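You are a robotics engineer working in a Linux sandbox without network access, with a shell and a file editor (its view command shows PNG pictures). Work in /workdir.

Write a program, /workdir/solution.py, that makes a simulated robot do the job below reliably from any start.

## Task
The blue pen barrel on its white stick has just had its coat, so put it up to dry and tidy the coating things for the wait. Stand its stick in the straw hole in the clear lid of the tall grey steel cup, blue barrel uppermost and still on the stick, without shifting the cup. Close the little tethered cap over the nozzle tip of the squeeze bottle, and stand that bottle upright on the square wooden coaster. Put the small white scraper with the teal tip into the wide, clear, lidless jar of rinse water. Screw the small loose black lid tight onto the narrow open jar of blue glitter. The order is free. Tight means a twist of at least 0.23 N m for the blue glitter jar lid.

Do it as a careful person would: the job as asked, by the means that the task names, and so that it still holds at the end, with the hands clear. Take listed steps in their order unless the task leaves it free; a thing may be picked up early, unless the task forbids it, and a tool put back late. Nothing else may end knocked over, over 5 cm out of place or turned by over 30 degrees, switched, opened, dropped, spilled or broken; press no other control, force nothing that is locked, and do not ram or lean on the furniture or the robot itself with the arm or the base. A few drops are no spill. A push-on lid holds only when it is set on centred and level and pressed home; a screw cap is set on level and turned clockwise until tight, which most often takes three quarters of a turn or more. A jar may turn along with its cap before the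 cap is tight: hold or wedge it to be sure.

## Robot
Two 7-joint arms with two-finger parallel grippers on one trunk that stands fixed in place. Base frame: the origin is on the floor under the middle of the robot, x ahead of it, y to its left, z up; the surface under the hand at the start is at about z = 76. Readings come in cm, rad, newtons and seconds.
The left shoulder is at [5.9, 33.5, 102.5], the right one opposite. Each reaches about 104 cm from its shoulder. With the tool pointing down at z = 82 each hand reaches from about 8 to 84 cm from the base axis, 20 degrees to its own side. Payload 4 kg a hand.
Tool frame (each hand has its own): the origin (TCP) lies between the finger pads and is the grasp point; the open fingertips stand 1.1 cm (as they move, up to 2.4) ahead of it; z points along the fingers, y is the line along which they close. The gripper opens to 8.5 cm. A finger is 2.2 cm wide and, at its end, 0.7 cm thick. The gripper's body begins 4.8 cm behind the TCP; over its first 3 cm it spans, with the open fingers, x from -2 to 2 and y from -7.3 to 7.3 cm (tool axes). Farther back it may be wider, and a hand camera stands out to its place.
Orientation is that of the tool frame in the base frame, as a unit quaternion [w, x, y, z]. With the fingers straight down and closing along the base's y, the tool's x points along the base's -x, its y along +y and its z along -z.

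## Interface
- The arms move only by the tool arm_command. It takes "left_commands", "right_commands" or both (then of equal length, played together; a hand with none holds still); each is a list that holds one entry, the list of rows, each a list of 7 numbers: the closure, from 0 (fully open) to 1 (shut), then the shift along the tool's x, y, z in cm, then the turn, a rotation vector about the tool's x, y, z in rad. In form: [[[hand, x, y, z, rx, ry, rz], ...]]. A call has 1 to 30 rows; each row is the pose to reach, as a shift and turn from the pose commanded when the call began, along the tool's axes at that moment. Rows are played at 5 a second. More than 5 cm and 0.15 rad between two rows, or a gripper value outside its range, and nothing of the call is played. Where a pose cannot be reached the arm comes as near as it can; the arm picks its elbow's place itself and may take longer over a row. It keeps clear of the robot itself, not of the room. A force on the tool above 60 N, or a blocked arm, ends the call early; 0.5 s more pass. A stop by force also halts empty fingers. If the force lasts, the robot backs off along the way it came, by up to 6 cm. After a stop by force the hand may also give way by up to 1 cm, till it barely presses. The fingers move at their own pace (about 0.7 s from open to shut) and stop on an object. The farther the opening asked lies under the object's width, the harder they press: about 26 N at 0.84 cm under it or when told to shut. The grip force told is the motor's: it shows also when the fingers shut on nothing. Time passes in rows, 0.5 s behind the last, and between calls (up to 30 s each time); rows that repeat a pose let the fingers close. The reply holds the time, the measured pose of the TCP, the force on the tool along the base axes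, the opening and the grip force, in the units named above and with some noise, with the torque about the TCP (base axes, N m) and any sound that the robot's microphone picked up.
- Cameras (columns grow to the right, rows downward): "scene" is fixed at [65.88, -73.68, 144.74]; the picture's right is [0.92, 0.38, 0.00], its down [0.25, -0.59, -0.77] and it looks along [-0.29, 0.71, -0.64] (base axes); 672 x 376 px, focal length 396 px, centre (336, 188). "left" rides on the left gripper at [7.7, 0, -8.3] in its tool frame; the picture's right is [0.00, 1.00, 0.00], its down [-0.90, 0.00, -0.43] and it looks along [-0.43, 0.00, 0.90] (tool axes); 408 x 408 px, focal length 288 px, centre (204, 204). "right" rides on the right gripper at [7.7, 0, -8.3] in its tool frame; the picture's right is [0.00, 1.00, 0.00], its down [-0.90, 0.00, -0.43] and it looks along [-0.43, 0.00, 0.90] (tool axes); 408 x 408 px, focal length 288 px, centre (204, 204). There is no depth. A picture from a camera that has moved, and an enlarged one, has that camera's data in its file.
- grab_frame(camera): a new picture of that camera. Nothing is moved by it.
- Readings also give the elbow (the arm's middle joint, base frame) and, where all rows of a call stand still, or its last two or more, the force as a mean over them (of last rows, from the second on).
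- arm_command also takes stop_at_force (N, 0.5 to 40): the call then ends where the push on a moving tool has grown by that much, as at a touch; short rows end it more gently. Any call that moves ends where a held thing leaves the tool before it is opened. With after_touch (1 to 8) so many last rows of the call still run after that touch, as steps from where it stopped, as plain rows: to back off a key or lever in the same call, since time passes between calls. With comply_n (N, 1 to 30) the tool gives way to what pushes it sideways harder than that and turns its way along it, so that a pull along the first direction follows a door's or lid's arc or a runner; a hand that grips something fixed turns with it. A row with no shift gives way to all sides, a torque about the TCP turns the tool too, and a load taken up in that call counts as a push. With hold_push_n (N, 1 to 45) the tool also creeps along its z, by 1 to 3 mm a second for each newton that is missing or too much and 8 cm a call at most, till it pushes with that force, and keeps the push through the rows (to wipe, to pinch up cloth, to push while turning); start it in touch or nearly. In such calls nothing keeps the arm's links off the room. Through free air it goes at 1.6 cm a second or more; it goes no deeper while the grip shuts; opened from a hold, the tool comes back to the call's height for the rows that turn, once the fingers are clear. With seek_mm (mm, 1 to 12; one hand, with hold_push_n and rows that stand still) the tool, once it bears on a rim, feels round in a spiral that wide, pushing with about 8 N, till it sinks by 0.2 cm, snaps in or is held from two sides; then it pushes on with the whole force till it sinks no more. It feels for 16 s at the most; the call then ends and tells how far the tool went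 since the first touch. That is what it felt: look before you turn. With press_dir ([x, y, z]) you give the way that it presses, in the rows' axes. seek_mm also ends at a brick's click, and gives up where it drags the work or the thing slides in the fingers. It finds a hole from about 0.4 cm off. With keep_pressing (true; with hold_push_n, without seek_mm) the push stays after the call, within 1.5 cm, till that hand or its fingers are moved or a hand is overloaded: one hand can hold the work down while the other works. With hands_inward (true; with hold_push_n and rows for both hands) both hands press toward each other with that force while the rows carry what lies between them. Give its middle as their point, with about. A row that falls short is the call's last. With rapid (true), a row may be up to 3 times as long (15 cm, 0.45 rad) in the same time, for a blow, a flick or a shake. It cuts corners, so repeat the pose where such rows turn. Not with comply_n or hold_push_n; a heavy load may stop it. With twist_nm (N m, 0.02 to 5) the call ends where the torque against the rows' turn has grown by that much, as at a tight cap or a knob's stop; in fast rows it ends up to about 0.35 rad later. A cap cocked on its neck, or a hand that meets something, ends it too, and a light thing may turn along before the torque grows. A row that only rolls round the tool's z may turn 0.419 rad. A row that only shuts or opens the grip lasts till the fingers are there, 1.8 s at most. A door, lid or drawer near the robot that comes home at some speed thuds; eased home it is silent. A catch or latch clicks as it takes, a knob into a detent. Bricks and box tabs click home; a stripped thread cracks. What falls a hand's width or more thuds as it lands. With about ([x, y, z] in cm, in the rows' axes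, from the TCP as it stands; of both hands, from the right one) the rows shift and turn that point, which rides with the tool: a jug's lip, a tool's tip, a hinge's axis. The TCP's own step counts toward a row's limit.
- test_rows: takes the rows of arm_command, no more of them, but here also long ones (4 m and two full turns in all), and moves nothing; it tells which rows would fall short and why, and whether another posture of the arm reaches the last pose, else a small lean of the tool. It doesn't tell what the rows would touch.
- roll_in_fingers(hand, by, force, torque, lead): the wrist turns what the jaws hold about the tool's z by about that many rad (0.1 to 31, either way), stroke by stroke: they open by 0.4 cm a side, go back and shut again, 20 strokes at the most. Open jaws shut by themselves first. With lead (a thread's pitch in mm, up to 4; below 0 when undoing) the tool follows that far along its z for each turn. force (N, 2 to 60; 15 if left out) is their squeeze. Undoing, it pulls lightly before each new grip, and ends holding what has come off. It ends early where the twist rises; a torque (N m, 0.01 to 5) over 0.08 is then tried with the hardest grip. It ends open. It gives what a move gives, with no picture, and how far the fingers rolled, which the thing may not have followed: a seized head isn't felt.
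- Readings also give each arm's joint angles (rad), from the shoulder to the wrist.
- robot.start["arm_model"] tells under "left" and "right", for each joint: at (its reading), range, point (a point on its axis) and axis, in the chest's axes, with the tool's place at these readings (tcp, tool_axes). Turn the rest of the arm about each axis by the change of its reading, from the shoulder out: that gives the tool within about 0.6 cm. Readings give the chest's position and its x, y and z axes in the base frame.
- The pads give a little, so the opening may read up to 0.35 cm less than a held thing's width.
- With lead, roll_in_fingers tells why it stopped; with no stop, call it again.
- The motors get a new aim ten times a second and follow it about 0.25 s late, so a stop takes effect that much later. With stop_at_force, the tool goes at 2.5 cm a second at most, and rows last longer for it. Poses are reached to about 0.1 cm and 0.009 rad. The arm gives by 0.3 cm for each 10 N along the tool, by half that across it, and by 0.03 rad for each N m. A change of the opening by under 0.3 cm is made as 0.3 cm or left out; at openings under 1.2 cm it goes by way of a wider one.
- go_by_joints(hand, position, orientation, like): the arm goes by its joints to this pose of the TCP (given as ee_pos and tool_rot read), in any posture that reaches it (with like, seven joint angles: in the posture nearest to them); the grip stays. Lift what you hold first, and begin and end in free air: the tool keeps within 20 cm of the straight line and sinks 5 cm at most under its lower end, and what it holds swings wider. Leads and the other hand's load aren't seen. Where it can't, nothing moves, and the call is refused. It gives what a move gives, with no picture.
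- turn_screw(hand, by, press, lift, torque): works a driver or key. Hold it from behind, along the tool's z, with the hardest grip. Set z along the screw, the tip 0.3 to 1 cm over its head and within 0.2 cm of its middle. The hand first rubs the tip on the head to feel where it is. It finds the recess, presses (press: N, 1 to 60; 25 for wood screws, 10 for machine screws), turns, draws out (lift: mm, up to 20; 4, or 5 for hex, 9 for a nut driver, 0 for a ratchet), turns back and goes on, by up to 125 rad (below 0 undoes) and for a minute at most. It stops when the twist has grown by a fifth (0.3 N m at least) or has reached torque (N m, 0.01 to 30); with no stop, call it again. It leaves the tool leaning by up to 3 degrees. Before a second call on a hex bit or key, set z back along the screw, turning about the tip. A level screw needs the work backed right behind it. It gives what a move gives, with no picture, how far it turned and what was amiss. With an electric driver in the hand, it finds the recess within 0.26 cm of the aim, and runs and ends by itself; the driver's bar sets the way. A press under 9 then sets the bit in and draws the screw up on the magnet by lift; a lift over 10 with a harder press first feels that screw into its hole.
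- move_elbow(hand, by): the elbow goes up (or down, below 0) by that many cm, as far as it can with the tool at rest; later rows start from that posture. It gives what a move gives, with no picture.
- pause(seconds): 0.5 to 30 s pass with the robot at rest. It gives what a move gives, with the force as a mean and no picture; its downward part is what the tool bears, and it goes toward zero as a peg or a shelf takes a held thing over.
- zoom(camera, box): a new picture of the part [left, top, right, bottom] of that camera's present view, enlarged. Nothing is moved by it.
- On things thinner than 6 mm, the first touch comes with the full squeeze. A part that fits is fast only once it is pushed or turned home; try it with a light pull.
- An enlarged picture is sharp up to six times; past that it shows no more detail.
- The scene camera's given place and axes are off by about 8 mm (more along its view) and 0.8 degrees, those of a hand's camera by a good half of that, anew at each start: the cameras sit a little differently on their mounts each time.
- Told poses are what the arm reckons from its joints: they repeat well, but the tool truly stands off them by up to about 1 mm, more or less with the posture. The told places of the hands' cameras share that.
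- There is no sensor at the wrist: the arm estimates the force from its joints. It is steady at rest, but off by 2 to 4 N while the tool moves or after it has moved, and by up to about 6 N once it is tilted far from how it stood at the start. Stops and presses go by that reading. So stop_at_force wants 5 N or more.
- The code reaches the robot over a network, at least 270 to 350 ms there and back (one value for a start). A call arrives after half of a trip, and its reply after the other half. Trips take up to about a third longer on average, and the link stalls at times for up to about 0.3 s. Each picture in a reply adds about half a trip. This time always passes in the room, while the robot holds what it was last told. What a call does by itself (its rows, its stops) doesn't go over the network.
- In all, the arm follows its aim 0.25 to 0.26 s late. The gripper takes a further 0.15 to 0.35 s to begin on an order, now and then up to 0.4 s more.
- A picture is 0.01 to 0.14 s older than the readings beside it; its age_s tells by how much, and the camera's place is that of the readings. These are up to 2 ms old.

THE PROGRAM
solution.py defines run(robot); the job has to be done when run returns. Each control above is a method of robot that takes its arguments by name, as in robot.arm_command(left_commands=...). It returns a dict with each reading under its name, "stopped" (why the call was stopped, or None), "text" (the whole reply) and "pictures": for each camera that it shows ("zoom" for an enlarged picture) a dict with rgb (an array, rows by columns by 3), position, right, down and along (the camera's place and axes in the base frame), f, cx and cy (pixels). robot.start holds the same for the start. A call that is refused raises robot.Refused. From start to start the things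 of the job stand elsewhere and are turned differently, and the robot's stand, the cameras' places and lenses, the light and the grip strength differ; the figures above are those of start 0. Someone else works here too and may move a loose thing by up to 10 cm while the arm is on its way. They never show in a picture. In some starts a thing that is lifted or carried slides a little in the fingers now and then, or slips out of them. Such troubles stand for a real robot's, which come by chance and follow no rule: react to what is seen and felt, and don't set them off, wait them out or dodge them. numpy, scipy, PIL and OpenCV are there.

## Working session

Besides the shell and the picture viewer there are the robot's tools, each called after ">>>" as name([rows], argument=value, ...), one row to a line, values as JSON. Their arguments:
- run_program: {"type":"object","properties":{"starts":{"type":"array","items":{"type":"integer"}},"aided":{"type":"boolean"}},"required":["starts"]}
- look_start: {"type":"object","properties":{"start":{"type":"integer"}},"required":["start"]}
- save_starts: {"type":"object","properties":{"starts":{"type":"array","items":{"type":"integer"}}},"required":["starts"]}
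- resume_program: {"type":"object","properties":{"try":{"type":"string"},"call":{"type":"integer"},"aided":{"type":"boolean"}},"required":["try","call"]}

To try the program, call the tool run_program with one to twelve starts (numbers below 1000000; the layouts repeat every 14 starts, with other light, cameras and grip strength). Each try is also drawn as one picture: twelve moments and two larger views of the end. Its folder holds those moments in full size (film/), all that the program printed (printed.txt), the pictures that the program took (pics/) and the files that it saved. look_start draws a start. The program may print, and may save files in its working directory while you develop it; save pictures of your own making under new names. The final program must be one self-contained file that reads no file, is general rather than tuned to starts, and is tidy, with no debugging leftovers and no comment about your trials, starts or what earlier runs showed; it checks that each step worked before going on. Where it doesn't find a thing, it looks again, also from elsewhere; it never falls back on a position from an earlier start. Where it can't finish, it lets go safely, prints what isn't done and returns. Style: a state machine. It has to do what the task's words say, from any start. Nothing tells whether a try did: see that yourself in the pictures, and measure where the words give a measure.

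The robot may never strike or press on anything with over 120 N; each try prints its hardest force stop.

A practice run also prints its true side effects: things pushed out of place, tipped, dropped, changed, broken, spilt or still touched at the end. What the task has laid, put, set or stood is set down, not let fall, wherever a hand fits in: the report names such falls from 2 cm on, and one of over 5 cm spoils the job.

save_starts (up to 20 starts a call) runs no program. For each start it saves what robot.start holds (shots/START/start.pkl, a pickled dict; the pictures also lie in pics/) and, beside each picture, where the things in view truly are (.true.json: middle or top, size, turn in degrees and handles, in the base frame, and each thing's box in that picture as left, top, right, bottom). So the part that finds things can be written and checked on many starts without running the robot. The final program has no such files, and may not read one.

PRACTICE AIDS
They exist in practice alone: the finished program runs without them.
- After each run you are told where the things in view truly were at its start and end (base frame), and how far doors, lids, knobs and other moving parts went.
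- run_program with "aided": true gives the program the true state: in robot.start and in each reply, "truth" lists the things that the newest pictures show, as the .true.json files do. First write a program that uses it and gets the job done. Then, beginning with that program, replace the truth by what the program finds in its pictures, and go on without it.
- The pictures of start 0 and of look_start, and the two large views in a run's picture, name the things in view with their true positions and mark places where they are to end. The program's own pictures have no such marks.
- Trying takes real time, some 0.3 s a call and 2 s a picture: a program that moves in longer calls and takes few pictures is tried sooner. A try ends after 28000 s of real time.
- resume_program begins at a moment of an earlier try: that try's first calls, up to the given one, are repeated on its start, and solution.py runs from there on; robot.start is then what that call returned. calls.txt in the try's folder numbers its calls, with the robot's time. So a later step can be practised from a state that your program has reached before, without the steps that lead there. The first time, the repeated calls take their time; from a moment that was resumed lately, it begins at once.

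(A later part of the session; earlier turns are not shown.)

```bash
cd /workdir && ls && wc -l src/*.py && cat /tmp/r1.txt | tail -30; ps aux | grep mock | head
```

```text
dev
pics
runs
shots
solution.py
src
start0
tools
view
  131 src/a_base.py
  353 src/b_arm.py
  233 src/c_cam.py
  234 src/d_see.py
  826 src/e_job.py
 1777 total
56 ok ; 57 ok ; 58 ok (0, 1); 59 ok ; 60 ok ; 61 ok ; 62 ok ; 63 ok (1, 0); 64 ({'squee': (74, 3), 'woode': (59, 1), 'water': (42, 7), 'glitt': (46, 15), 'silic': (27, -15), 'yaw': -29, 'sh': [0.0, 0.0]}, 6, ['NOT DONE: screw the black lid ..NOT DONE: screw the black lid tight onto the glitt', "Trouble in 'draw_out' (screw t..no way to reach the glitter jar"]) (0, 5)
agent    12656  0.0  0.0   4320  2632 ?        S    04:08   0:00 grep mock
```

```bash
cd /workdir && cat src/a_base.py src/b_arm.py
```

```text
"""Put a coated pen barrel up to dry and tidy the coating things.

Lengths are in cm, angles in rad, places in the base frame. The job is the state machine `Job` at the end.
"""
from collections import Counter
from dataclasses import dataclass
from functools import partial
from itertools import islice, product

import cv2
import numpy as np
from scipy import ndimage
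from scipy.optimize import least_squares, minimize
from scipy.spatial import cKDTree
from scipy.spatial.transform import Rotation

DEG = np.pi / 180
UP = np.array([0.0, 0.0, 1.0])

# The bench. Beyond its front strip stand things that are none of the job's; the arms pass over them.
TABLE = 76.0
BENCH = (16.0, 88.0, -48.0, 66.0)
OPEN_STRIP = (30.0, 43.0, -27.0, 28.0)
CLUTTER_FROM_X = 48.0
CLUTTER_TOP = TABLE + 13.0
BACK_LIMIT_X = 83.5
SIDE_LIMIT_Y = 84.0
ROOF = TABLE + 21.5
MOVED_AT_MOST = 12.0

# The things: heights over their feet, and how far from its free end the stick is gripped.
JAR_HEIGHT = 7.5
HOLE_HEIGHT = 17.1
COASTER_HEIGHT = 0.8
STICK_GRIP = 12.7

# The hand.
FULL_OPEN = 8.5
PAD_HALF_WIDTH = 1.1
WRIST_BACK = 31.0
CAMERA_PLACE = np.array([7.7, 0.0, -8.33])
CAMERA_TILT = 0.4458
CAMERA_F = 287.8
CAMERA_SIZE = 408


class Trouble(Exception):
    """A step did not work out."""


# ---------------------------------------------------------------- geometry

def unit(v):
    v = np.asarray(v, float)
    return v / (np.linalg.norm(v, axis=-1, keepdims=True) + 1e-12)


def ramp(value, zero, one):
    return np.clip((value - zero) / (one - zero), 0, 1)


def dots(*axes):
    """All combinations of the values, as rows."""
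    return np.stack(np.meshgrid(*axes), -1).reshape(-1, len(axes)).astype(float)


def heading(angle):
    angle = np.asarray(angle, float)
    return np.stack([np.cos(angle), np.sin(angle), np.zeros_like(angle)], -1)


def bearing(v):
    return float(np.arctan2(v[1], v[0]))


def circle(degrees):
    """Angles all round, so many degrees apart."""
    return np.arange(0, 360, degrees) * DEG


def wrap(angle):
    return (angle + np.pi) % (2 * np.pi) - np.pi


def at_height(place, z):
    return np.array([place[0], place[1], z], float)


def apart(a, b):
    """Level distance between two places."""
    return float(np.hypot(a[0] - b[0], a[1] - b[1]))


def turn(axis, angle):
    return Rotation.from_rotvec(unit(axis) * angle).as_matrix()


def turn_between(a, b):
    """The shortest turn that takes direction a to direction b."""
    return turn(np.cross(a, b), np.arccos(np.clip(unit(a) @ unit(b), -1, 1)))


def tool_frame(azimuth, pitch, flipped=False):
    """Fingers toward `azimuth` and `pitch` below level, jaws level, camera above (below if flipped)."""
    ahead = heading(azimuth)
    z = ahead * np.cos(pitch) - UP * np.sin(pitch)
    x = (ahead * np.sin(pitch) + UP * np.cos(pitch)) * (-1 if flipped else 1)
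    return np.column_stack([x, np.cross(z, x), z])


def fingertip_reach(width):
    """How far the fingertips stand ahead of the TCP at this opening."""
    return np.sqrt(5.7 ** 2 - (width / 2 - 0.55) ** 2) - 3.28


def hand_balls(width):
    """The hand as balls (x, y, z, radius) in the tool frame; the first four are the fingers."""
    tip, half = fingertip_reach(width), width / 2
    knuckle, crank = np.array([0, half + 2.1, tip - 5.2, 1.4]), np.array([0, 5.0 + 0.1 * width, -6.3 - 0.27 * width, 1.3])
    paired = [(0, half + 0.6, tip - 1.0, 1.0), (0, half + 0.6, tip - 2.9, 1.1), knuckle, crank, (knuckle + crank) / 2,
              (0, half + 0.3, tip - 5.3, 1.9), (0, half / 2 + 1.0, -6.0, 1.9), (0, 1.9, -8.0, 2.4), (5.8, 3.0, -15.2, 2.0)]
    single = [(0, 0, -12.5, 4.2), (0, 0, -16.5, 3.9), (0, 0, -21, 3.9), (0, 0, -26, 4.6), (0, 0, -WRIST_BACK, 5.4),
              (-3.8, 0, -10.2, 2.6), (8.0, 0, -10.0, 2.1), (5.8, 0, -15.2, 2.0)]
    return np.array([np.multiply(ball, (1, side, 1, 1)) for ball in paired for side in (1, -1)] + single)


def rod_balls(a, b, radius):
    count = int(np.linalg.norm(b - a) / 2.5) + 2
    return np.column_stack([np.linspace(a, b, count), np.full(count, radius)])


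# ---------------------------------------------------------------- arms

class Chain:
    """Kinematics of one arm, for many postures at a time."""

    def __init__(self, model, chest):
        self.zero = np.array(model["at"])
        self.low, self.high = np.array(model["range"]).T
        self.points = np.vstack([model["point"], model["tcp"]]) + chest
        self.axes = unit(model["axis"])
        self.tool = Rotation.from_matrix(np.array(model["tool_axes"]).T).as_matrix()
        self.skew = np.array([np.cross(np.eye(3), axis) for axis in self.axes])
        span = np.array([1.9, 1.5, 1.5, np.pi, 2.6, np.pi, 0.0])
        seeds = np.random.default_rng(0).uniform(np.maximum(self.low, -span), np.minimum(self.high, span), (60000, 7))
        _, frames, joints, _ = self.forward(seeds)
        useful = (joints[:, 5, 0] > 0) & (joints[:, 5, 2] > TABLE) & (joints[:, 3, 2] > joints[:, 5, 2] - 10)
        self.seeds, self.seed_frames = seeds[useful], frames[useful]
        self.seed_index = cKDTree(np.hstack([joints[useful, 5], 20 * frames[useful, :, 2]]))

    def forward(self, postures):
        """TCP places, tool frames, joint places and joint axes."""
        change = np.atleast_2d(postures) - self.zero
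        count = len(change)
        sin, cos = np.sin(change)[..., None, None], np.cos(change)[..., None, None]
        joints, axes = np.empty((count, 7, 3)), np.empty((count, 7, 3))
        frame, place = np.broadcast_to(np.eye(3), (count, 3, 3)), self.points[0]
        for j, skew in enumerate(self.skew):
            joints[:, j], axes[:, j] = place, frame @ self.axes[j]
            frame = frame @ (np.eye(3) + sin[:, j] * skew + (1 - cos[:, j]) * (skew @ skew))
            place = place + frame @ (self.points[j + 1] - self.points[j])
        return place, frame @ self.tool, joints, axes

    def solve(self, places, frames, postures, rounds=25):
        """Postures near the given ones that reach the poses, and which of them do."""
        postures = np.array(np.atleast_2d(postures), float)
        for left in range(rounds, -1, -1):
            place, frame, joints, axes = self.forward(postures)
            twist = Rotation.from_matrix(frames @ frame.transpose(0, 2, 1)).as_rotvec()
            error = np.hstack([(places - place) / 30, twist])
            if not left or np.abs(error).max() < 2e-4:
                return postures, np.linalg.norm(error, axis=1) < 2e-3
            effect = np.concatenate([np.cross(axes, place[:, None] - joints) / 30, axes], 2)
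            normal = effect.transpose(0, 2, 1) @ effect + 2e-3 * np.eye(6)
            step = (effect @ np.linalg.solve(normal, error[..., None]))[..., 0]
            step *= np.minimum(1, 0.4 / (np.abs(step).max(1, keepdims=True) + 1e-9))
            postures = np.clip(postures + step, self.low + 0.04, self.high - 0.04)

    def guesses(self, places, frames, count):
        """`count` rough elbow-up postures for each pose."""
        keys = np.hstack([places - WRIST_BACK * frames[:, :, 2], 20 * frames[:, :, 2]])
        nearest = self.seed_index.query(keys, count)[1].ravel()
        postures, have = self.seeds[nearest], self.seed_frames[nearest]
        wanted = np.repeat(frames[:, :, 0], count, 0)
        roll = np.arctan2((wanted * have[:, :, 1]).sum(1), (wanted * have[:, :, 0]).sum(1))
        postures[:, 6] = roll * np.sign(self.axes[6] @ self.tool[:, 2])
        return postures

    def travel(self, start, postures):
        """The length of the TCP's path from a posture to each of the others."""
        stations = np.linspace(start, postures, 5)
        places = self.forward(stations.reshape(-1, 7))[0].reshape(5, -1, 3)
        return np.linalg.norm(np.diff(places, axis=0), axis=2).sum(0)

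    def slack(self, postures):
        """How far the tightest joint is from its end; a stretched elbow counts as an end."""
        room = np.minimum(postures - self.low, self.high - postures)
        return np.minimum(room.min(-1), (postures[..., 3] - 0.2) / 2)


@dataclass
class Plan:
    """Poses for an arm to pass, a posture for each, and what that costs."""
    arm: "Arm"
    poses: list
    postures: np.ndarray
    cost: float


def cheapest(plans, what):
    if not plans:
        raise Trouble(f"no way to {what}")
    return min(plans, key=lambda plan: plan.cost)


class Arm:
    """One arm with its hand: readings, collision-checked planning and moves."""

    def __init__(self, rig, side):
        self.rig, self.side = rig, side
        self.sign = 1 if side == "left" else -1
        self.chain = Chain(rig.robot.start["arm_model"][side], np.array(rig.readings["chest position"]))
        self.closure = 0.0
        self.held = None
        self.way_out = []
        self.other = None
        self.parking = np.array([30.0, 50.0 * self.sign, TABLE + 36])
        upright = tool_frame(np.pi, 90 * DEG)[None]
        self.parked_posture = self.chain.solve(self.parking, upright, self.posture)[0]

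    def reading(self, name):
        return np.array(self.rig.readings[f"{self.side}_{name}"], float)

    @property
    def place(self):
        return self.reading("ee_pos")

    @property
    def frame(self):
        return Rotation.from_quat(np.roll(self.reading("tool_rot"), -1)).as_matrix()

    @property
    def posture(self):
        return self.reading("joint angles")

    @property
    def width(self):
        return float(self.reading("gripper_width"))

    @property
    def grips(self):
        """Whether the fingers still press on the held thing."""
        return bool(self.held) and abs(self.width - self.held.width) < 0.4 and self.reading("finger_force") > 3

    @property
    def shoulder(self):
        return self.chain.points[1]

    def to_tool(self, places):
        return (np.asarray(places) - self.place) @ self.frame

    def to_base(self, places):
        return np.asarray(places) @ self.frame.T + self.place

    # Planning

    def balls(self, postures, width=None, load=None):
        """Middles and radii of the balls of hand, load and links, and how far behind the TCP each is."""
        place, frame, joints, _ = self.chain.forward(postures)
        if load is None:
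            load = self.held.balls if self.held else np.zeros((0, 4))
        hand = hand_balls(np.clip(self.width if width is None else width, 0, FULL_OPEN))
        carried = np.vstack([hand, load])
        upper = np.linspace(joints[:, 1], joints[:, 3], 7, axis=1)[:, 2:]
        fore = np.linspace(joints[:, 3], joints[:, 5], 6, axis=1)[:, 1:-1]
        middles = np.concatenate([place[:, None] + carried[:, :3] @ frame.transpose(0, 2, 1), upper, fore], 1)
        radii = np.concatenate([carried[:, 3], np.full(5, 6.5), np.full(4, 5.2)])
        behind = np.concatenate([-hand[:, 2], np.zeros(len(load)), np.full(9, np.inf)])
        behind[:4] = 0
        return middles, radii, behind

    def clearance(self, postures, width=None, load=None, touching=(), other=None):
        """Least free distance in each posture. Fingers and load may meet the bench and the things in `touching`."""
        middles, radii, behind = self.balls(postures, width, load)
        x, y, z = np.moveaxis(middles, -1, 0)
        gap = np.where(behind > 0, np.minimum(z - TABLE + 0.5, self.rig.back_limit - x), np.inf)
        gap = np.minimum(gap, np.where(behind > 19, np.maximum(z - CLUTTER_TOP, CLUTTER_FROM_X - x), np.inf))
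        gap = np.minimum(gap, SIDE_LIMIT_Y - np.abs(y))
        for name, cx, cy, radius, top in self.rig.obstacles(self):
            out, over = np.hypot(x - cx, y - cy) - radius, z - top
            distance = np.where((out > 0) & (over > 0), np.hypot(out, over), np.maximum(out, over))
            if name in touching:
                distance = np.where(behind > 0, distance + 1.0, np.inf)
            gap = np.minimum(gap, distance)
        others, their_radii, _ = self.other.balls(self.other.posture) if other is None else other
        for middle, radius in zip(others.reshape(-1, 3), np.tile(their_radii, len(others))):
            gap = np.minimum(gap, np.sqrt((x - middle[0]) ** 2 + (y - middle[1]) ** 2 + (z - middle[2]) ** 2) - radius)
        return (gap - radii).min(1)

    def rate(self, options, costs=0.0, margin=0.5, start=None, tries=6, **scene):
        """Cost and postures of each option, a list of poses to be passed in straight lines; inf where it can't be."""
        places = np.array([[pose[0] for pose in option] for option in options])
        frames = np.array([[pose[1] for pose in option] for option in options])
        start = self.posture if start is None else start
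        owner = np.repeat(np.arange(len(options)), tries)
        track = self.chain.guesses(places[:, 0], frames[:, 0], tries)[:, None]
        track[::tries] = start
        room = np.full(len(owner), np.inf)
        best_cost, best_track = np.full(len(options), np.inf), np.zeros((*places.shape[:2], 7))
        for k in range(places.shape[1]):
            postures, good = self.chain.solve(places[owner, k], frames[owner, k], track[:, -1])
            good &= self.chain.slack(postures) > 0.08
            if k:
                good &= np.abs(postures - track[:, -1]).max(1) < 1.7
            if good.any():
                room[good] = np.minimum(room[good], self.clearance(postures[good], **scene))
            good &= room > margin
            if not good.any():
                return best_cost, best_track
            owner, room, track = owner[good], room[good], np.concatenate([track, postures[:, None]], 1)[good]
        track = track[:, 1:]
        cost = (np.broadcast_to(costs, len(options))[owner] + 0.5 * np.maximum(0, 3.5 - room) + 3 * np.maximum(0, 1.2 - room)
                + 8 * np.maximum(0, 0.35 - self.chain.slack(track).min(1))
                + 3 * np.maximum(0, 0.35 - np.abs(track[..., 5]).min(1))
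                + 0.3 * np.abs(track[:, 0, 2]) + 0.25 * np.abs(track[:, 0] - start).max(1)
                + 0.02 * self.chain.travel(start, track[:, 0]))
        for i in np.argsort(-cost):
            best_cost[owner[i]], best_track[owner[i]] = cost[i], track[i]
        return best_cost, best_track

    def plans(self, options, costs=0.0, **rules):
        """The plans for all options that can be done, cheapest first."""
        cost, tracks = self.rate(options, costs, **rules)
        return [Plan(self, options[i], tracks[i], cost[i]) for i in np.argsort(cost) if np.isfinite(cost[i])]

    def leg_is_clear(self, a, b, need_a, need_b):
        """Whether the joint-wise straight way is free; near its ends it need be no freer than they are."""
        postures = np.linspace(a, b, int(np.abs(b - a).max() / 0.04) + 3)
        place = self.chain.forward(postures)[0]
        from_a, from_b = (np.linalg.norm(place - end, axis=1, keepdims=True) for end in (place[0], place[-1]))
        need = np.minimum(3.0, np.minimum(need_a + (from_a / 12) ** 2, need_b + (from_b / 12) ** 2))
        return bool((self.flying_room(postures) > need).all())

    def flying_room(self, postures):
        """For each posture, its clearance and its height over the clutter."""
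        middles, radii, _ = self.balls(postures)
        return np.column_stack([self.clearance(postures), (middles[..., 2] - radii).min(1) - CLUTTER_TOP])

    def route(self, goal):
        """Postures that lead clear of everything to the goal; none if no way is found."""
        start = self.posture
        need_start, need_goal = np.minimum(3.0, self.flying_room(np.array([start, goal])) - 0.4)
        if self.leg_is_clear(start, goal, need_start, need_goal):
            return [goal]
        rng = np.random.default_rng(1)
        share = rng.uniform(0, 1, (600, 1))
        vias = start + share * (goal - start) + rng.normal(size=(600, 7)) * rng.uniform(0.05, 0.6, (600, 1))
        places, frames, _, _ = self.chain.forward([start, goal])
        overhead = [self.chain.solve(places + up * UP, frames, [start, goal])[0] for up in (7, 12, 18)]
        vias = np.clip(np.vstack([vias, *overhead]), self.chain.low + 0.15, self.chain.high - 0.15)
        vias = vias[self.flying_room(vias).min(1) > 4]
        detours = sum(np.linalg.norm(vias - end, axis=1) + 0.04 * self.chain.travel(end, vias) for end in (start, goal))
        vias = vias[np.argsort(detours)[:150]]
        outward, inward = [], []
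        for via in vias:
            leaves, arrives = self.leg_is_clear(start, via, need_start, 3), self.leg_is_clear(via, goal, 3, need_goal)
            if leaves and arrives:
                return [via, goal]
            outward += [via] * leaves
            inward += [via] * arrives
        for first in outward[:12]:
            for second in inward[:12]:
                if self.leg_is_clear(first, second, 3, 3):
                    return [first, second, goal]
        return []

    # Moving

    def fly(self, goal):
        """Go through free air to a posture; whether there was a way."""
        route = self.route(goal)
        for posture in route:
            before = self.posture
            self.fly_leg(posture)
            if np.linalg.norm(self.reading("wrist_force")) > 18:
                self.fly_leg(before)
                raise Trouble(f"the {self.side} arm met something on its way")
        return bool(route)

    def begin(self, plans, what):
        """Go to the start of the first of the plans to which there is a way, and return that plan."""
        for plan in plans[:6]:
            if self.fly(plan.postures[0]):
                return plan
        raise Trouble(f"no way for the {self.side} arm to {what}")

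    def fly_leg(self, goal, splits=3):
        start = self.posture
        if np.abs(goal - start).max() < 0.004:
            return
        places, frames, _, _ = self.chain.forward(np.linspace(start, goal, 15))
        bulge = np.linalg.norm(places - np.linspace(places[0], places[-1], 15), axis=1).max()
        sag = min(places[0, 2], places[-1, 2]) - places[:, 2].min()
        if not splits or (bulge < 15 and sag < 3.5):
            try:
                reply = self.rig.call("go_by_joints", hand=self.side, position=places[-1].tolist(), like=goal.tolist(),
                                      orientation=np.roll(Rotation.from_matrix(frames[-1]).as_quat(), 1).tolist())
                if reply["stopped"]:
                    raise Trouble(f"the {self.side} arm was stopped: {reply['stopped']}")
                return
            except self.rig.robot.Refused as refusal:
                if not splits:
                    raise Trouble(f"the {self.side} arm would not go: {refusal}") from refusal
        self.fly_leg((start + goal) / 2, splits - 1)
        self.fly_leg(goal, splits - 1)

    def play(self, rows, **options):
        rows = [[float(value) for value in row] for row in rows]
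        return self.rig.call("arm_command", **{f"{self.side}_commands": [rows]}, **options)

    def follow(self, poses, step=3.0, swing=0.12, rest=0, **options):
        """Pass through the poses in straight lines; returns the last reply."""
        path, (place, frame) = [], (self.place, self.frame)
        for next_place, next_frame in poses:
            twist = Rotation.from_matrix(next_frame @ frame.T).as_rotvec()
            count = int(max(1, np.ceil(np.linalg.norm(next_place - place) / step), np.ceil(np.linalg.norm(twist) / swing)))
            path += [(place + (next_place - place) * share, Rotation.from_rotvec(twist * share).as_matrix() @ frame)
                     for share in np.arange(1, count + 1) / count]
            place, frame = path[-1]
        path += path[-1:] * rest
        origin, axes = self.place, self.frame
        for first in range(0, len(path), 30):
            part = path[first:first + 30]
            reply = self.play([[self.closure, *((p - origin) @ axes), *Rotation.from_matrix(axes.T @ f).as_rotvec()]
                               for p, f in part], **options)
            if reply["stopped"]:
                break
            origin, axes = part[-1]
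        return reply

    def move(self, place, frame=None, **options):
        """A straight move through free air."""
        reply = self.follow([(place, self.frame if frame is None else frame)], **options)
        if reply["stopped"] or np.linalg.norm(self.place - place) > 1.0:
            raise Trouble(f"the {self.side} hand fell short: {reply['stopped'] or 'out of reach'}")

    def ease(self, *poses, step=0.5):
        """Pass slowly through poses close to things, where nothing should resist."""
        reply = self.follow(poses, step=step, stop_at_force=12)
        if reply["stopped"] or np.linalg.norm(self.place - poses[-1][0]) > 1.0:
            raise Trouble(f"the {self.side} hand did not get through: {reply['stopped'] or 'out of reach'}")

    def lower(self, z, step=0.2):
        """Go slowly down to a height at most; whether a touch ended it."""
        return bool(self.follow([(at_height(self.place, z), self.frame)], step=step, stop_at_force=5.5)["stopped"])

    def jaws(self, width, rows=1):
        """Set the opening, by degrees if there are several rows."""
        closures = np.linspace(1 - self.width / FULL_OPEN, 1 - width / FULL_OPEN, rows + 1)[1:].clip(0, 1)
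        self.closure = closures[-1]
        self.play([[closure, 0, 0, 0, 0, 0, 0] for closure in closures])

    def let_go(self, by):
        """Open gently by so many cm."""
        self.jaws(self.width + by, rows=6)
        self.held = None

    def back_out(self):
        """Leave a tight place by the way noted on going in."""
        poses, self.way_out = self.way_out, []
        if poses:
            self.follow(poses, step=1.0)

    def park(self, ask_for_room=True):
        """Wait high up at the arm's own side; the other arm goes first if it is in the way."""
        if np.linalg.norm(self.place - self.parking) < 3:
            return
        options = [[(self.parking, tool_frame(azimuth, pitch * DEG))] for azimuth in circle(30) for pitch in (90, 70)]
        if not any(self.fly(plan.postures[0]) for plan in self.plans(options)[:1]):
            if ask_for_room and not self.other.way_out:
                self.other.park(ask_for_room=False)
            self.begin(self.plans(options), "park")
```

```bash
cd /workdir && cat src/c_cam.py src/d_see.py
```

```text
# ---------------------------------------------------------------- cameras

def edge_field(rgb):
    """Cosine and sine of twice the gradient's angle: about 1 long on any clear edge, 0 on plain ground."""
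    gx, gy = (cv2.Scharr(rgb, cv2.CV_32F, *order, scale=1 / 32) for order in ((1, 0), (0, 1)))
    xx, xy, yy = (cv2.GaussianBlur((a * b).sum(2), (0, 0), 0.9) for a, b in ((gx, gx), (gx, gy), (gy, gy)))
    power = xx + yy
    floor = cv2.GaussianBlur(power, (0, 0), 2.5) + 2 * np.percentile(power, 35) + 0.05
    return 1.5 * np.dstack([xx - yy, 2 * xy]) / (power + floor)[..., None]


def colour_map(rgb, name):
    """From 0 to 1, how well each pixel of a white-balanced picture has the named colour."""
    r, g, b = np.moveaxis(rgb / (rgb.sum(2, keepdims=True) + 30), 2, 0)
    if name == "teal":
        return ramp(g - r, 0.06, 0.15) * ramp(b - g, 0.07, 0.04) * ramp(b - g, -0.06, -0.03)
    if name == "blue":
        return ramp(g - r, 0.027, 0.06) * ramp(b - g, 0.0, 0.025) * ramp(b - 2 * g + r, 0.06, 0.03)
    if name == "wood":
        return ramp(r - g, 0.005, 0.02) * ramp(g - b, 0.03, 0.055)
    if name == "cream":
        return ramp(g - b, 0.006, 0.02) * ramp(r - g, 0.03, 0.018)
    light = rgb.mean(2)
    return ramp(light / np.percentile(light, 10), 1.7, 2.6)


class Lens:
    """What is learned about one camera: its mounting error (a shift and a turn) and its colour cast."""

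    def __init__(self, name, rgb):
        self.name, self.mount, self.pairs = name, np.zeros(6), 0
        pixels = np.reshape(rgb, (-1, 3)) + 1.0
        pixels = pixels[pixels.max(1) < 252]
        bright = pixels[pixels.sum(1) >= np.percentile(pixels.sum(1), 88)]
        self.cast = np.median(bright / bright.mean(1, keepdims=True), 0).astype(np.float32)

    def calibrate(self, pictures):
        """Take the mounting error from these pictures if they show it better than any before."""
        mount, pairs = fit_mount(pictures)
        if pairs > self.pairs:
            self.mount, self.pairs = mount[:6], pairs
        for picture in pictures:
            picture.remount(self.mount)


class Picture:
    """A picture with its camera's corrected pose."""

    def __init__(self, data, lens, robot_balls):
        self.data, self.lens, self.robot_balls = data, lens, robot_balls
        self.rgb = np.ascontiguousarray(data["rgb"], np.uint8)
        self.grey = cv2.cvtColor(self.rgb, cv2.COLOR_RGB2GRAY).astype(np.float32)
        self.f, self.centre = data["f"], np.array([data["cx"], data["cy"]]) - 0.5
        self.remount(lens.mount)

    def remount(self, mount):
        told = np.column_stack([self.data["right"], self.data["down"], self.data["along"]])
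        self.place = np.array(self.data["position"]) + told @ mount[:3]
        self.axes = told @ Rotation.from_rotvec(mount[3:6]).as_matrix()
        self.cache = {}

    def project(self, places):
        local = (np.asarray(places) - self.place) @ self.axes
        return self.centre + self.f * local[..., :2] / np.maximum(local[..., 2:], 1e-3)

    def rays(self, pixels):
        flat = (np.asarray(pixels) - self.centre) / self.f
        return flat @ self.axes[:, :2].T + self.axes[:, 2]

    def on_level(self, pixels, z):
        rays = self.rays(pixels)
        return self.place + rays * (z - self.place[2]) / np.minimum(rays[..., 2:], -1e-3)

    def scale(self, places):
        """Pixels to the cm at these places."""
        return self.f / np.maximum(1.0, (np.asarray(places) - self.place) @ self.axes[:, 2])

    def sample(self, layer, pixels, outside=0.0):
        pixels = np.clip(pixels, -1e4, 1e4).astype(np.float32)
        grid = pixels.reshape(-1, pixels.shape[-2] if pixels.ndim > 2 else 1, 2)
        values = np.concatenate([cv2.remap(layer, grid[i:i + 30000], None, cv2.INTER_LINEAR, borderValue=[outside] * 4)
                                 for i in range(0, len(grid), 30000)])
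        return values.reshape(pixels.shape[:-1] + layer.shape[2:])

    @property
    def free(self):
        """1 where the robot does not hide the room, else 0."""
        if "free" not in self.cache:
            rows, columns = self.grey.shape
            rays = unit(self.rays(np.stack(np.meshgrid(np.arange(1, columns, 3), np.arange(1, rows, 3)), -1)))
            offsets = self.robot_balls[:, :3] - self.place
            distance, radii = np.linalg.norm(offsets, axis=1), self.robot_balls[:, 3] + 0.3
            outside = distance > radii + 1.5
            hidden = (rays @ offsets[outside].T > np.sqrt(distance[outside] ** 2 - radii[outside] ** 2)).any(-1)
            self.cache["free"] = cv2.resize((~hidden).astype(np.float32), (columns, rows))
        return self.cache["free"]

    def sees(self, places):
        return self.sample(self.free, self.project(places)) > 0.9

    def layer(self, name, blur=0.0):
        """The edge field or a colour's map, blurred by about so many pixels."""
        if name not in self.cache:
            smooth = cv2.GaussianBlur(self.rgb / self.lens.cast, (0, 0), 0.9)
            self.cache[name] = edge_field(smooth) if name == "edges" else colour_map(smooth, name)
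        return cv2.GaussianBlur(self.cache[name], (0, 0), float(blur)) if blur > 0.6 else self.cache[name]

    def specks(self):
        """Pixels of small, lone, bright dots on a dark ground."""
        if "specks" not in self.cache:
            ground = cv2.medianBlur(self.grey.astype(np.uint8), 9)
            lift = cv2.GaussianBlur(self.grey - ground, (0, 0), 0.9)
            fence = np.pad(np.zeros((7, 7), np.uint8), 2, constant_values=1)
            peaks = ((lift == cv2.dilate(lift, np.ones((5, 5)))) & (lift > max(2, 9 * np.median(np.abs(lift))))
                     & (lift > 2 * cv2.dilate(np.abs(lift), fence)) & (ground < 140) & (self.free > 0.5))
            v, u = np.add(np.nonzero(peaks[5:-5, 5:-5]), 5)

            def vertex(before, after):
                return 0.5 * (before - after) / (before + after - 2 * lift[v, u] - 1e-6)
            self.cache["specks"] = np.column_stack([u + vertex(lift[v, u - 1], lift[v, u + 1]),
                                                    v + vertex(lift[v - 1, u], lift[v + 1, u])])
        return self.cache["specks"]


def fit_mount(pictures):
    """The mounting error that makes the specks on the bench coincide in all pictures, and the count of pairs."""
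    specks = [picture.specks() for picture in pictures]

    def on_bench(guess):
        for picture in pictures:
            picture.remount(guess)
        return [picture.on_level(dots, TABLE + guess[6])[:, :2] for picture, dots in zip(pictures, specks)]

    def misfit(guess):
        spots = on_bench(guess)
        prior = guess / (1, 1, 1, 0.02, 0.02, 0.02, 0.3)
        return np.concatenate([(spots[i][a] - spots[j][b]).ravel() / 0.04 for i, j, a, b in pairs] + [prior])

    mount, pairs = np.zeros(7), []
    for search, agree in ((3.5, 0.35), (0.6, 0.25), (0.2, 0.2)):
        spots, pairs = on_bench(mount), []
        for i in range(len(pictures)):
            for j in range(i):
                offsets = spots[i][:, None] - spots[j][None]
                a, b = np.nonzero(np.linalg.norm(offsets, axis=2) < search)
                votes = np.linalg.norm(offsets[a, b][:, None] - offsets[a, b][None], axis=2) < agree
                if len(a) and votes.sum(1).max() >= 6 + len(a) / 50:
                    winners = votes[votes.sum(1).argmax()]
                    pairs.append((i, j, a[winners], b[winners]))
        mount = least_squares(misfit, mount, loss="soft_l1").x
    return mount, sum(len(pair[2]) for pair in pairs)


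def view_pose(target, azimuth, dip, distance, flipped=False):
    """The tool pose whose camera sees the target clear of the fingers, along `azimuth` and `dip` below level."""
    lead = CAMERA_TILT - 0.2
    frame = tool_frame(azimuth, dip + (lead if flipped else -lead), flipped)
    sight = frame @ [-np.sin(lead), 0, np.cos(lead)]
    return np.asarray(target) - distance * sight - frame @ CAMERA_PLACE, frame


class Rig:
    """The robot: its latest readings, its arms and cameras, and the upright things that it must keep clear of."""

    def __init__(self, robot):
        self.robot, self.readings = robot, robot.start
        self.left, self.right = self.arms = Arm(self, "left"), Arm(self, "right")
        self.left.other, self.right.other = self.right, self.left
        self.lenses = {camera: Lens(camera, data["rgb"]) for camera, data in robot.start["pictures"].items()}
        self.standing, self.back_limit = {}, BACK_LIMIT_X
        self.first = {camera: self.picture(data, camera) for camera, data in robot.start["pictures"].items()}

    def call(self, control, **arguments):
        reply = getattr(self.robot, control)(**arguments)
        if "left_ee_pos" in reply:
            self.readings = reply
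        return reply

    def obstacles(self, arm):
        """Upright cylinders (name, x, y, radius, top)."""
        x, y, z = arm.other.shoulder
        return ([(name, *cylinder) for name, cylinders in self.standing.items() for cylinder in cylinders]
                + [("trunk", -5.5, 0.0, 3.0, np.inf), ("other arm's foot", x, y, 6.0, z + 10)])

    def plans(self, options, costs, count, **rules):
        """So many of the cheapest plans of each arm, made as if the other were parked."""
        return [plan for arm in self.arms
                for plan in arm.plans(options, costs, other=arm.other.balls(arm.other.parked_posture), **rules)[:count]]

    def picture(self, data, camera):
        balls = [arm.balls(arm.posture, load=np.zeros((0, 4))) for arm in self.arms]
        return Picture(data, self.lenses[camera], np.vstack([np.column_stack([b[0][0], b[1]]) for b in balls]))

    def grab(self, arm):
        return self.picture(self.call("grab_frame", camera=arm.side)["pictures"][arm.side], arm.side)

    def zoom(self, arm, target, radius):
        """An enlarged picture of what lies within `radius` of the target, by a hand's camera."""
        mount = self.lenses[arm.side].mount
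        sin, cos = np.sin(CAMERA_TILT), np.cos(CAMERA_TILT)
        local = (arm.to_tool(target) - CAMERA_PLACE) @ [[0, -cos, -sin], [1, 0, 0], [0, -sin, cos]] - mount[:3]
        local = local @ Rotation.from_rotvec(mount[3:6]).as_matrix()
        scale = CAMERA_F / max(local[2], 1.0)
        half = int(np.clip(radius * scale, CAMERA_SIZE / 12, CAMERA_SIZE / 2))
        if half > 0.45 * CAMERA_SIZE:
            return self.grab(arm)
        u, v = (int(value) for value in np.clip(CAMERA_SIZE / 2 + scale * local[:2], half, CAMERA_SIZE - half))
        reply = self.call("zoom", camera=arm.side, box=[u - half, v - half, u + half, v + half])
        return self.picture(reply["pictures"]["zoom"], arm.side)

    def look(self, arm, target, azimuth, dip, distance, radius=np.inf, leeway=20, unlike=()):
        """A list with the picture from about the wished view, the more `unlike` earlier pictures the better; or an empty one."""
        changes = dots(np.arange(-leeway, leeway + 1, 10) * DEG, np.arange(-20, 21, 10) * DEG, (0, 6, 14))
        views = changes + (azimuth, dip, distance)
        sights = heading(views[:, 0]) * np.cos(views[:, 1:2]) - UP * np.sin(views[:, 1:2])
        costs = np.abs(changes) @ (40 / leeway, 4, 0.1) + 6 * self.hidden(arm, target, target - sights * views[:, 2:])
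        for picture in unlike:
            costs += 3 * ramp(np.abs(sights @ unit(target - picture.place)), 0.7, 1)
        plans = arm.plans([[view_pose(target, *view)] for view in views], costs, margin=3.0, tries=4)
        plans = [plan for plan in plans[:60] if arm.flying_room(plan.postures).min() > 3]
        return [self.zoom(arm, target, radius)] if any(arm.fly(plan.postures[0]) for plan in plans[:24:4]) else []

    def hidden(self, arm, target, eyes):
        """From 0 to 1 for each eye, how much the other arm or some other standing thing is in its line of sight."""
        lines = np.linspace(target, eyes, 14, axis=1)[:, 2:]
        middles, radii, _ = arm.other.balls(arm.other.posture, load=np.zeros((0, 4)))
        gap = (np.linalg.norm(lines[:, :, None] - middles, axis=3) - radii).min(2)
        for _, x, y, radius, top in self.obstacles(arm):
            if apart(target, (x, y)) > radius:
                gap = np.minimum(gap, np.maximum(np.linalg.norm(lines[..., :2] - (x, y), axis=2) - radius, lines[..., 2] - top))
        return ramp(gap.min(1), 3.5, 0)


# ---------------------------------------------------------------- finding things

NEAR, FAR = 1, -1


def ring(radius, z, count=24, half=0):
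    """Edge bits (place, tangent, sideways offset in the picture, half that shows) of a level circle."""
    angles = np.arange(count) * 2 * np.pi / count
    return np.column_stack([radius * heading(angles) + z * UP, heading(angles + np.pi / 2), np.tile((0, half), (count, 1))])


def line(corners, spacing):
    """Edge bits along a chain of corners."""
    bits = []
    for a, b in zip(np.array(corners[:-1], float), np.array(corners[1:], float)):
        count = max(1, round(np.linalg.norm(b - a) / spacing))
        bits += [(*(a + (b - a) * (i + 0.5) / count), *unit(b - a), 0, 0) for i in range(count)]
    return np.array(bits)


def flanks(a, b, radii, spacing):
    """Edge bits of both sides of a round rod, as they show from any view."""
    bits = line([a, b], spacing)
    bits[:, 6] = np.linspace(*np.broadcast_to(radii, 2), len(bits))
    return np.vstack([bits, bits * (1, 1, 1, 1, 1, 1, -1, 1)])


def level(corners, z):
    return [(x, y, z) for x, y in corners]


@dataclass
class Sighting:
    """Where a shape was seen, and how well."""
    shape: "Shape"
    place: np.ndarray
    frame: np.ndarray
    score: float

    @property
    def azimuth(self):
        return bearing(self.frame[:, 0])

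    @property
    def sure(self):
        return self.score > self.shape.sure

    def point(self, *local):
        return self.place + self.frame @ local


class Shape:
    """A thing's look in its own frame: edge bits, and patches (colour, weight, places) that have or lack a colour."""

    def __init__(self, edges, patches=(), sure=0.4):
        self.edges, self.patches, self.sure = np.vstack(edges), patches, sure

    def shifted(self, by):
        return Shape([self.edges + (*by, 0, 0, 0, 0, 0)], [(*patch[:2], patch[2] + by) for patch in self.patches], self.sure)

    def match(self, pictures, places, frames, blur):
        """The score of each pose, with edges and colours blurred by so many cm."""
        groups = [self.edges[:, :3]] + [patch[2] for patch in self.patches]
        spots = [(places[:, None] + group @ frames.transpose(0, 2, 1)).astype(np.float32) for group in groups]
        ahead = spots[0] + (0.1 * self.edges[:, 3:6] @ frames.transpose(0, 2, 1)).astype(np.float32)
        facing = (np.cross(self.edges[:, 3:6], UP) * self.edges[:, 7:] @ frames.transpose(0, 2, 1)).astype(np.float32)
        middles = spots[0].mean(1)
        sums, seen = np.zeros((2, len(groups), len(places)))
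        for picture in pictures:
            shown = picture.sees(spots[0][:, ::len(self.edges) // 6]).any(1)
            if not shown.any():
                continue
            softness = blur * np.median(picture.scale(middles[shown]))
            for k, group in enumerate(spots):
                pixels = picture.project(group[shown])
                weights = picture.sample(picture.free, pixels)
                if k:
                    values = picture.sample(picture.layer(self.patches[k - 1][0], softness), pixels)
                else:
                    tx, ty = np.moveaxis(unit(picture.project(ahead[shown]) - pixels), -1, 0)
                    pixels += np.stack([ty, -tx], -1) * (self.edges[:, 6] * picture.scale(group[shown]))[..., None]
                    field = picture.sample(picture.layer("edges", softness), pixels)
                    values = field[..., 0] * (ty * ty - tx * tx) - 2 * field[..., 1] * tx * ty
                    weights *= 1 + np.sign(((picture.place - group[shown]) * facing[shown]).sum(2))
                sums[k, shown] += (values * weights).mean(1)
                seen[k, shown] += weights.mean(1)
        return np.array([1.0] + [patch[1] for patch in self.patches]) @ (sums / (seen + 0.15 * np.sqrt(len(pictures))))

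    def fit(self, pictures, posing, guesses, steps, blur):
        """The best sighting that ever finer steps lead to from the guesses; `posing` turns guesses into poses."""
        rng = np.random.default_rng(0)
        steps, keep = np.array(steps, float), 64
        while True:
            scores = np.concatenate([self.match(pictures, *posing(guesses[i:i + 3000]), blur)
                                     for i in range(0, len(guesses), 3000)])
            guesses = guesses[np.argsort(-scores)[:keep]]
            if blur < 0.012:
                places, frames = posing(guesses[:1])
                return Sighting(self, places[0], frames[0], float(scores.max()))
            jitter = rng.uniform(-0.8, 0.8, (len(guesses), 5 * len(steps), len(steps))) * steps
            guesses = np.vstack([guesses, *(guesses[:, None] + jitter)])
            steps, blur, keep = 0.62 * steps, 0.62 * blur, max(4, keep // 2)


def lying_at(z):
    """The posing of guesses (x, y, azimuth) at a height."""
    return lambda guesses: (guesses * (1, 1, 0) + z * UP, Rotation.from_rotvec(guesses * UP).as_matrix())


def best_of(sightings):
    """The clearest of the sightings that are sure, or None."""
    return max((seen for seen in sightings if seen.sure), key=lambda seen: seen.score, default=None)


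@dataclass(eq=False)
class Thing:
    """A thing on the bench.

    shapes: its ways to look. lift: its origin's height. body: (radius, height) of the cylinders to keep clear of.
    mark: for a thing that is not round, (colour, size, place along x) of the spot by which it is first noticed.
    rod: (one end, other end, radius) of the room that it takes when carried.
    """
    name: str
    shapes: list
    lift: float = 0.0
    body: tuple = ()
    mark: tuple = None
    rod: tuple = None

    @property
    def height(self):
        return max((height for _, height in self.body), default=0.0)

    def find(self, pictures, near=None, within=0.0, floor=TABLE):
        """Its sighting within a distance of a place, or anywhere on the bench; None if it is not clearly seen."""
        return best_of(self.search(shape, pictures, near, within, floor + self.lift) for shape in self.shapes)

    def refind(self, pictures, last):
        """Its sighting if it still shows as it was last seen, and no better elsewhere; else None."""
        span, swing, z = np.arange(-3, 4) * 0.2, 2 * DEG if self.mark else 0.0, last.place[2]
        guesses = dots(last.place[0] + span, last.place[1] + span, last.azimuth + np.unique(np.arange(-2, 3) * swing))
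        here = last.shape.fit(pictures, lying_at(z), guesses, (0.2, 0.2, swing), 0.14)
        elsewhere = self.search(last.shape, pictures, last.place, MOVED_AT_MOST, z)
        return here if here.score > max(0.6 * last.shape.sure, elsewhere.sure * (elsewhere.score - 0.04)) else None

    def search(self, shape, pictures, near, within, z):
        step = 0.6
        if near is None:
            spots = dots(np.arange(*BENCH[:2], step), np.arange(*BENCH[2:], step), z)
        else:
            step = min(step, within / 6)
            span = np.arange(-within, within + step, step)
            spots = dots(near[0] + span, near[1] + span, z)
        guesses, swing = (self.turned_guesses(pictures, spots), 5 * DEG) if self.mark else (spots * (1, 1, 0), 0.0)
        return shape.fit(pictures, lying_at(z), guesses, (step, step, swing), 0.7 * step)

    def balls(self, place, frame):
        return rod_balls(place + frame @ self.rod[0], place + frame @ self.rod[1], self.rod[2])

    def turned_guesses(self, pictures, spots):
        colour, size, offset = self.mark
        sums, seen = np.zeros((2, len(spots)))
        for picture in pictures:
            shown = picture.sees(spots)
            if shown.any():
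                blur = size * np.median(picture.scale(spots[shown]))
                standing_out = picture.layer(colour, blur) - picture.layer(colour, 2.5 * blur)
                sums += shown * picture.sample(standing_out, picture.project(spots))
                seen += shown
        likely = spots[np.argsort(-sums / (seen + 0.5))[:120]]
        return np.vstack([(likely - offset * heading(azimuth)) * (1, 1, 0) + azimuth * UP for azimuth in circle(6)])


def scraper_shape(side):
    handle = np.array([(-5.4, -0.7), (-5.2, -1.05), (1.05, -1.2), (4.05, -0.85), (4.45, -0.35), (4.1, 0.65), (3.05, 1.25),
                       (-4.65, 1.05), (-5.1, 0.65), (-5.4, -0.7)]) * (1, side)
    tip = np.array([(3.35, 1.15), (3.35, 2.0), (5.45, 2.2), (4.6, -0.5)]) * (1, side)
    return Shape([line(level(handle, 0.1), 0.7), line(level(tip, 0.1), 0.5)],
                 [("teal", 0.4, dots((3.9, 4.3, 4.7), (1.3 * side, 1.7 * side), 0.1)),
                  ("pale", 0.2, dots(np.arange(-4.5, 4), 0, 0.4)), ("teal", -0.4, dots(np.arange(-4.5, 3), 0, 0.4))], sure=0.7)


def square(half, z):
    return level([(half, half), (-half, half), (-half, -half), (half, -half), (half, half)], z)


GLITTER = ("blue", 0.3, dots((-0.7, 0.7), (-0.7, 0.7), (1.0, 2.0)))
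OPEN_JAR = Shape([ring(2.0, JAR_HEIGHT), ring(2.05, 0.2, 12)], [GLITTER], sure=0.5)
LIDDED_JAR = Shape([ring(2.32, JAR_HEIGHT + 0.3, half=FAR), ring(2.35, JAR_HEIGHT - 0.8, half=NEAR), ring(2.05, 0.2, 16, NEAR),
                    flanks(UP, 6 * UP, 2.03, 1.2)], [GLITTER], sure=0.45)
STAND = Thing("phone stand", [Shape([ring(8.0, 0.6, 30), flanks(8 * UP, 17 * UP, 1.35, 1.0)],
                                    [("pale", -0.4, ring(6.0, 1.2, 10)[:, :3])], sure=0.3)], body=((5.0, 52.0),))
CUP = Thing("cup", [Shape([ring(4.8, 18.0), ring(4.15, 18.0), ring(0.87, HOLE_HEIGHT, 12)], sure=0.35)], body=((5.3, 18.0),))
WATER_JAR = Thing("water jar", [Shape([ring(3.6, 9.0, 32), ring(3.65, 0.1, 16)], sure=0.35)], body=((3.7, 9.0),))
GLITTER_JAR = Thing("glitter jar", [OPEN_JAR, LIDDED_JAR], body=((2.3, 7.8),), rod=(1.5 * UP, 6 * UP, 1.8))
BOTTLE = Thing("bottle", [Shape([ring(2.1, 16.5, 10), ring(3.03, 13.9, 12), ring(2.9, 11.1, 14), ring(3.05, 0.4, 8),
                                 flanks(UP, 13 * UP, 3.05, 1.2), flanks(15.3 * UP, 16.3 * UP, 2.15, 0.5),
                                 flanks(17.7 * UP, 19.9 * UP, (0.45, 0.3), 0.6)],
                                [("cream", 0.25, dots((-1.2, 1.2), (-1.2, 1.2), (2.5, 5.5, 8.5))),
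                                 ("cream", -0.25, ring(8.0, 8.0, 12)[:, :3])], sure=0.35)],
               body=((3.2, 15.0), (2.3, 17.3), (1.3, 20.6)), rod=(3 * UP, 16 * UP, 3.2))
LID = Thing("black lid", [Shape([ring(2.32, 1.12, 36, FAR), ring(2.25, 1.15, 16, NEAR), ring(2.35, 0.05, 36, NEAR)],
                                [("pale", -0.2, ring(1.4, 1.2, 8)[:, :3]), ("blue", -0.4, ring(1.0, 1.2, 6)[:, :3])], sure=0.35)],
            body=((2.4, 1.2),), rod=(UP, 1.2 * UP, 2.3))
COASTER = Thing("coaster", [Shape([line(square(5.0, 0.85), 1.0)],
                                  [("wood", 0.5, line(square(4.0, 0.9), 2.0)[:, :3]),
                                   ("wood", -0.5, line(square(6.5, 0.1), 3.0)[:, :3])], sure=0.55)], mark=("wood", 2.5, 0.0))
SCRAPER = Thing("scraper", [scraper_shape(1), scraper_shape(-1)], lift=0.5, mark=("teal", 0.7, 4.4),
                rod=((-4.5, 0, 0), (4.3, 0, 0), 1.8))
PEN = Thing("pen", [Shape([flanks((0, 0, 0), (15.5, 0, 0), 0.35, 0.8), flanks((15.5, 0, 0), (29.5, 0, 0), 0.53, 1.0)],
                          [("blue", 0.6, dots([*np.arange(15.7, 22.4, 0.4), *np.arange(26.5, 29.4, 0.4)], 0, 0)),
                           ("blue", -0.4, dots([*np.arange(12.9, 15.4, 0.4), *np.arange(29.7, 32, 0.4)], 0, 0))], sure=0.62)
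                    .shifted((-STICK_GRIP, 0, 0))],
            lift=0.68, mark=("blue", 0.4, 19 - STICK_GRIP), rod=((-STICK_GRIP, 0, 0), (29.5 - STICK_GRIP, 0, 0), 1.0))

# The bottle's top from near, and the tip cap with its strap as they stand when shut, seen from their hinge.
NOZZLE = Thing("nozzle", [Shape([ring(0.19, 19.95, 12), ring(2.15, 16.5, 20), ring(3.0, 13.7, 20),
                                 flanks(17.7 * UP, 19.8 * UP, (0.46, 0.3), 0.25), flanks(15.4 * UP, 16.3 * UP, 2.17, 0.3)], sure=0.17)])
HINGE = np.array([0.85, 0.0, 17.3])
STRAP = np.array([(1.15, 0.07, 17.7), (1.33, 0.07, 19.1), (1.1, 0.07, 20.1), (0.45, 0.07, 20.5)])
TIP_CAP = Shape([flanks(19.05 * UP, 20.15 * UP, 0.46, 0.14), ring(0.46, 19.02, 10), ring(0.38, 20.27, 10), line(STRAP, 0.35),
                 line(STRAP * (1, -1, 1), 0.35), flanks((0.63, 0, 17.7), (0.75, 0, 19.0), 0.07, 0.3)], sure=0.2).shifted(-HINGE)


def find_tip_cap(pictures, bottle):
    """The sighting of the bottle's tip cap, or None."""
    def posing(guesses):
        turned = Rotation.from_rotvec(guesses[:, :1] * UP)
        return bottle.place + turned.apply(HINGE), (turned * Rotation.from_rotvec(guesses[:, 1:] * (0, 1, 0))).as_matrix()

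    guesses = dots(circle(4), np.arange(0, 101, 4) * DEG)
    return best_of([TIP_CAP.fit(pictures, posing, guesses, (4 * DEG, 4 * DEG), 0.07)])
```

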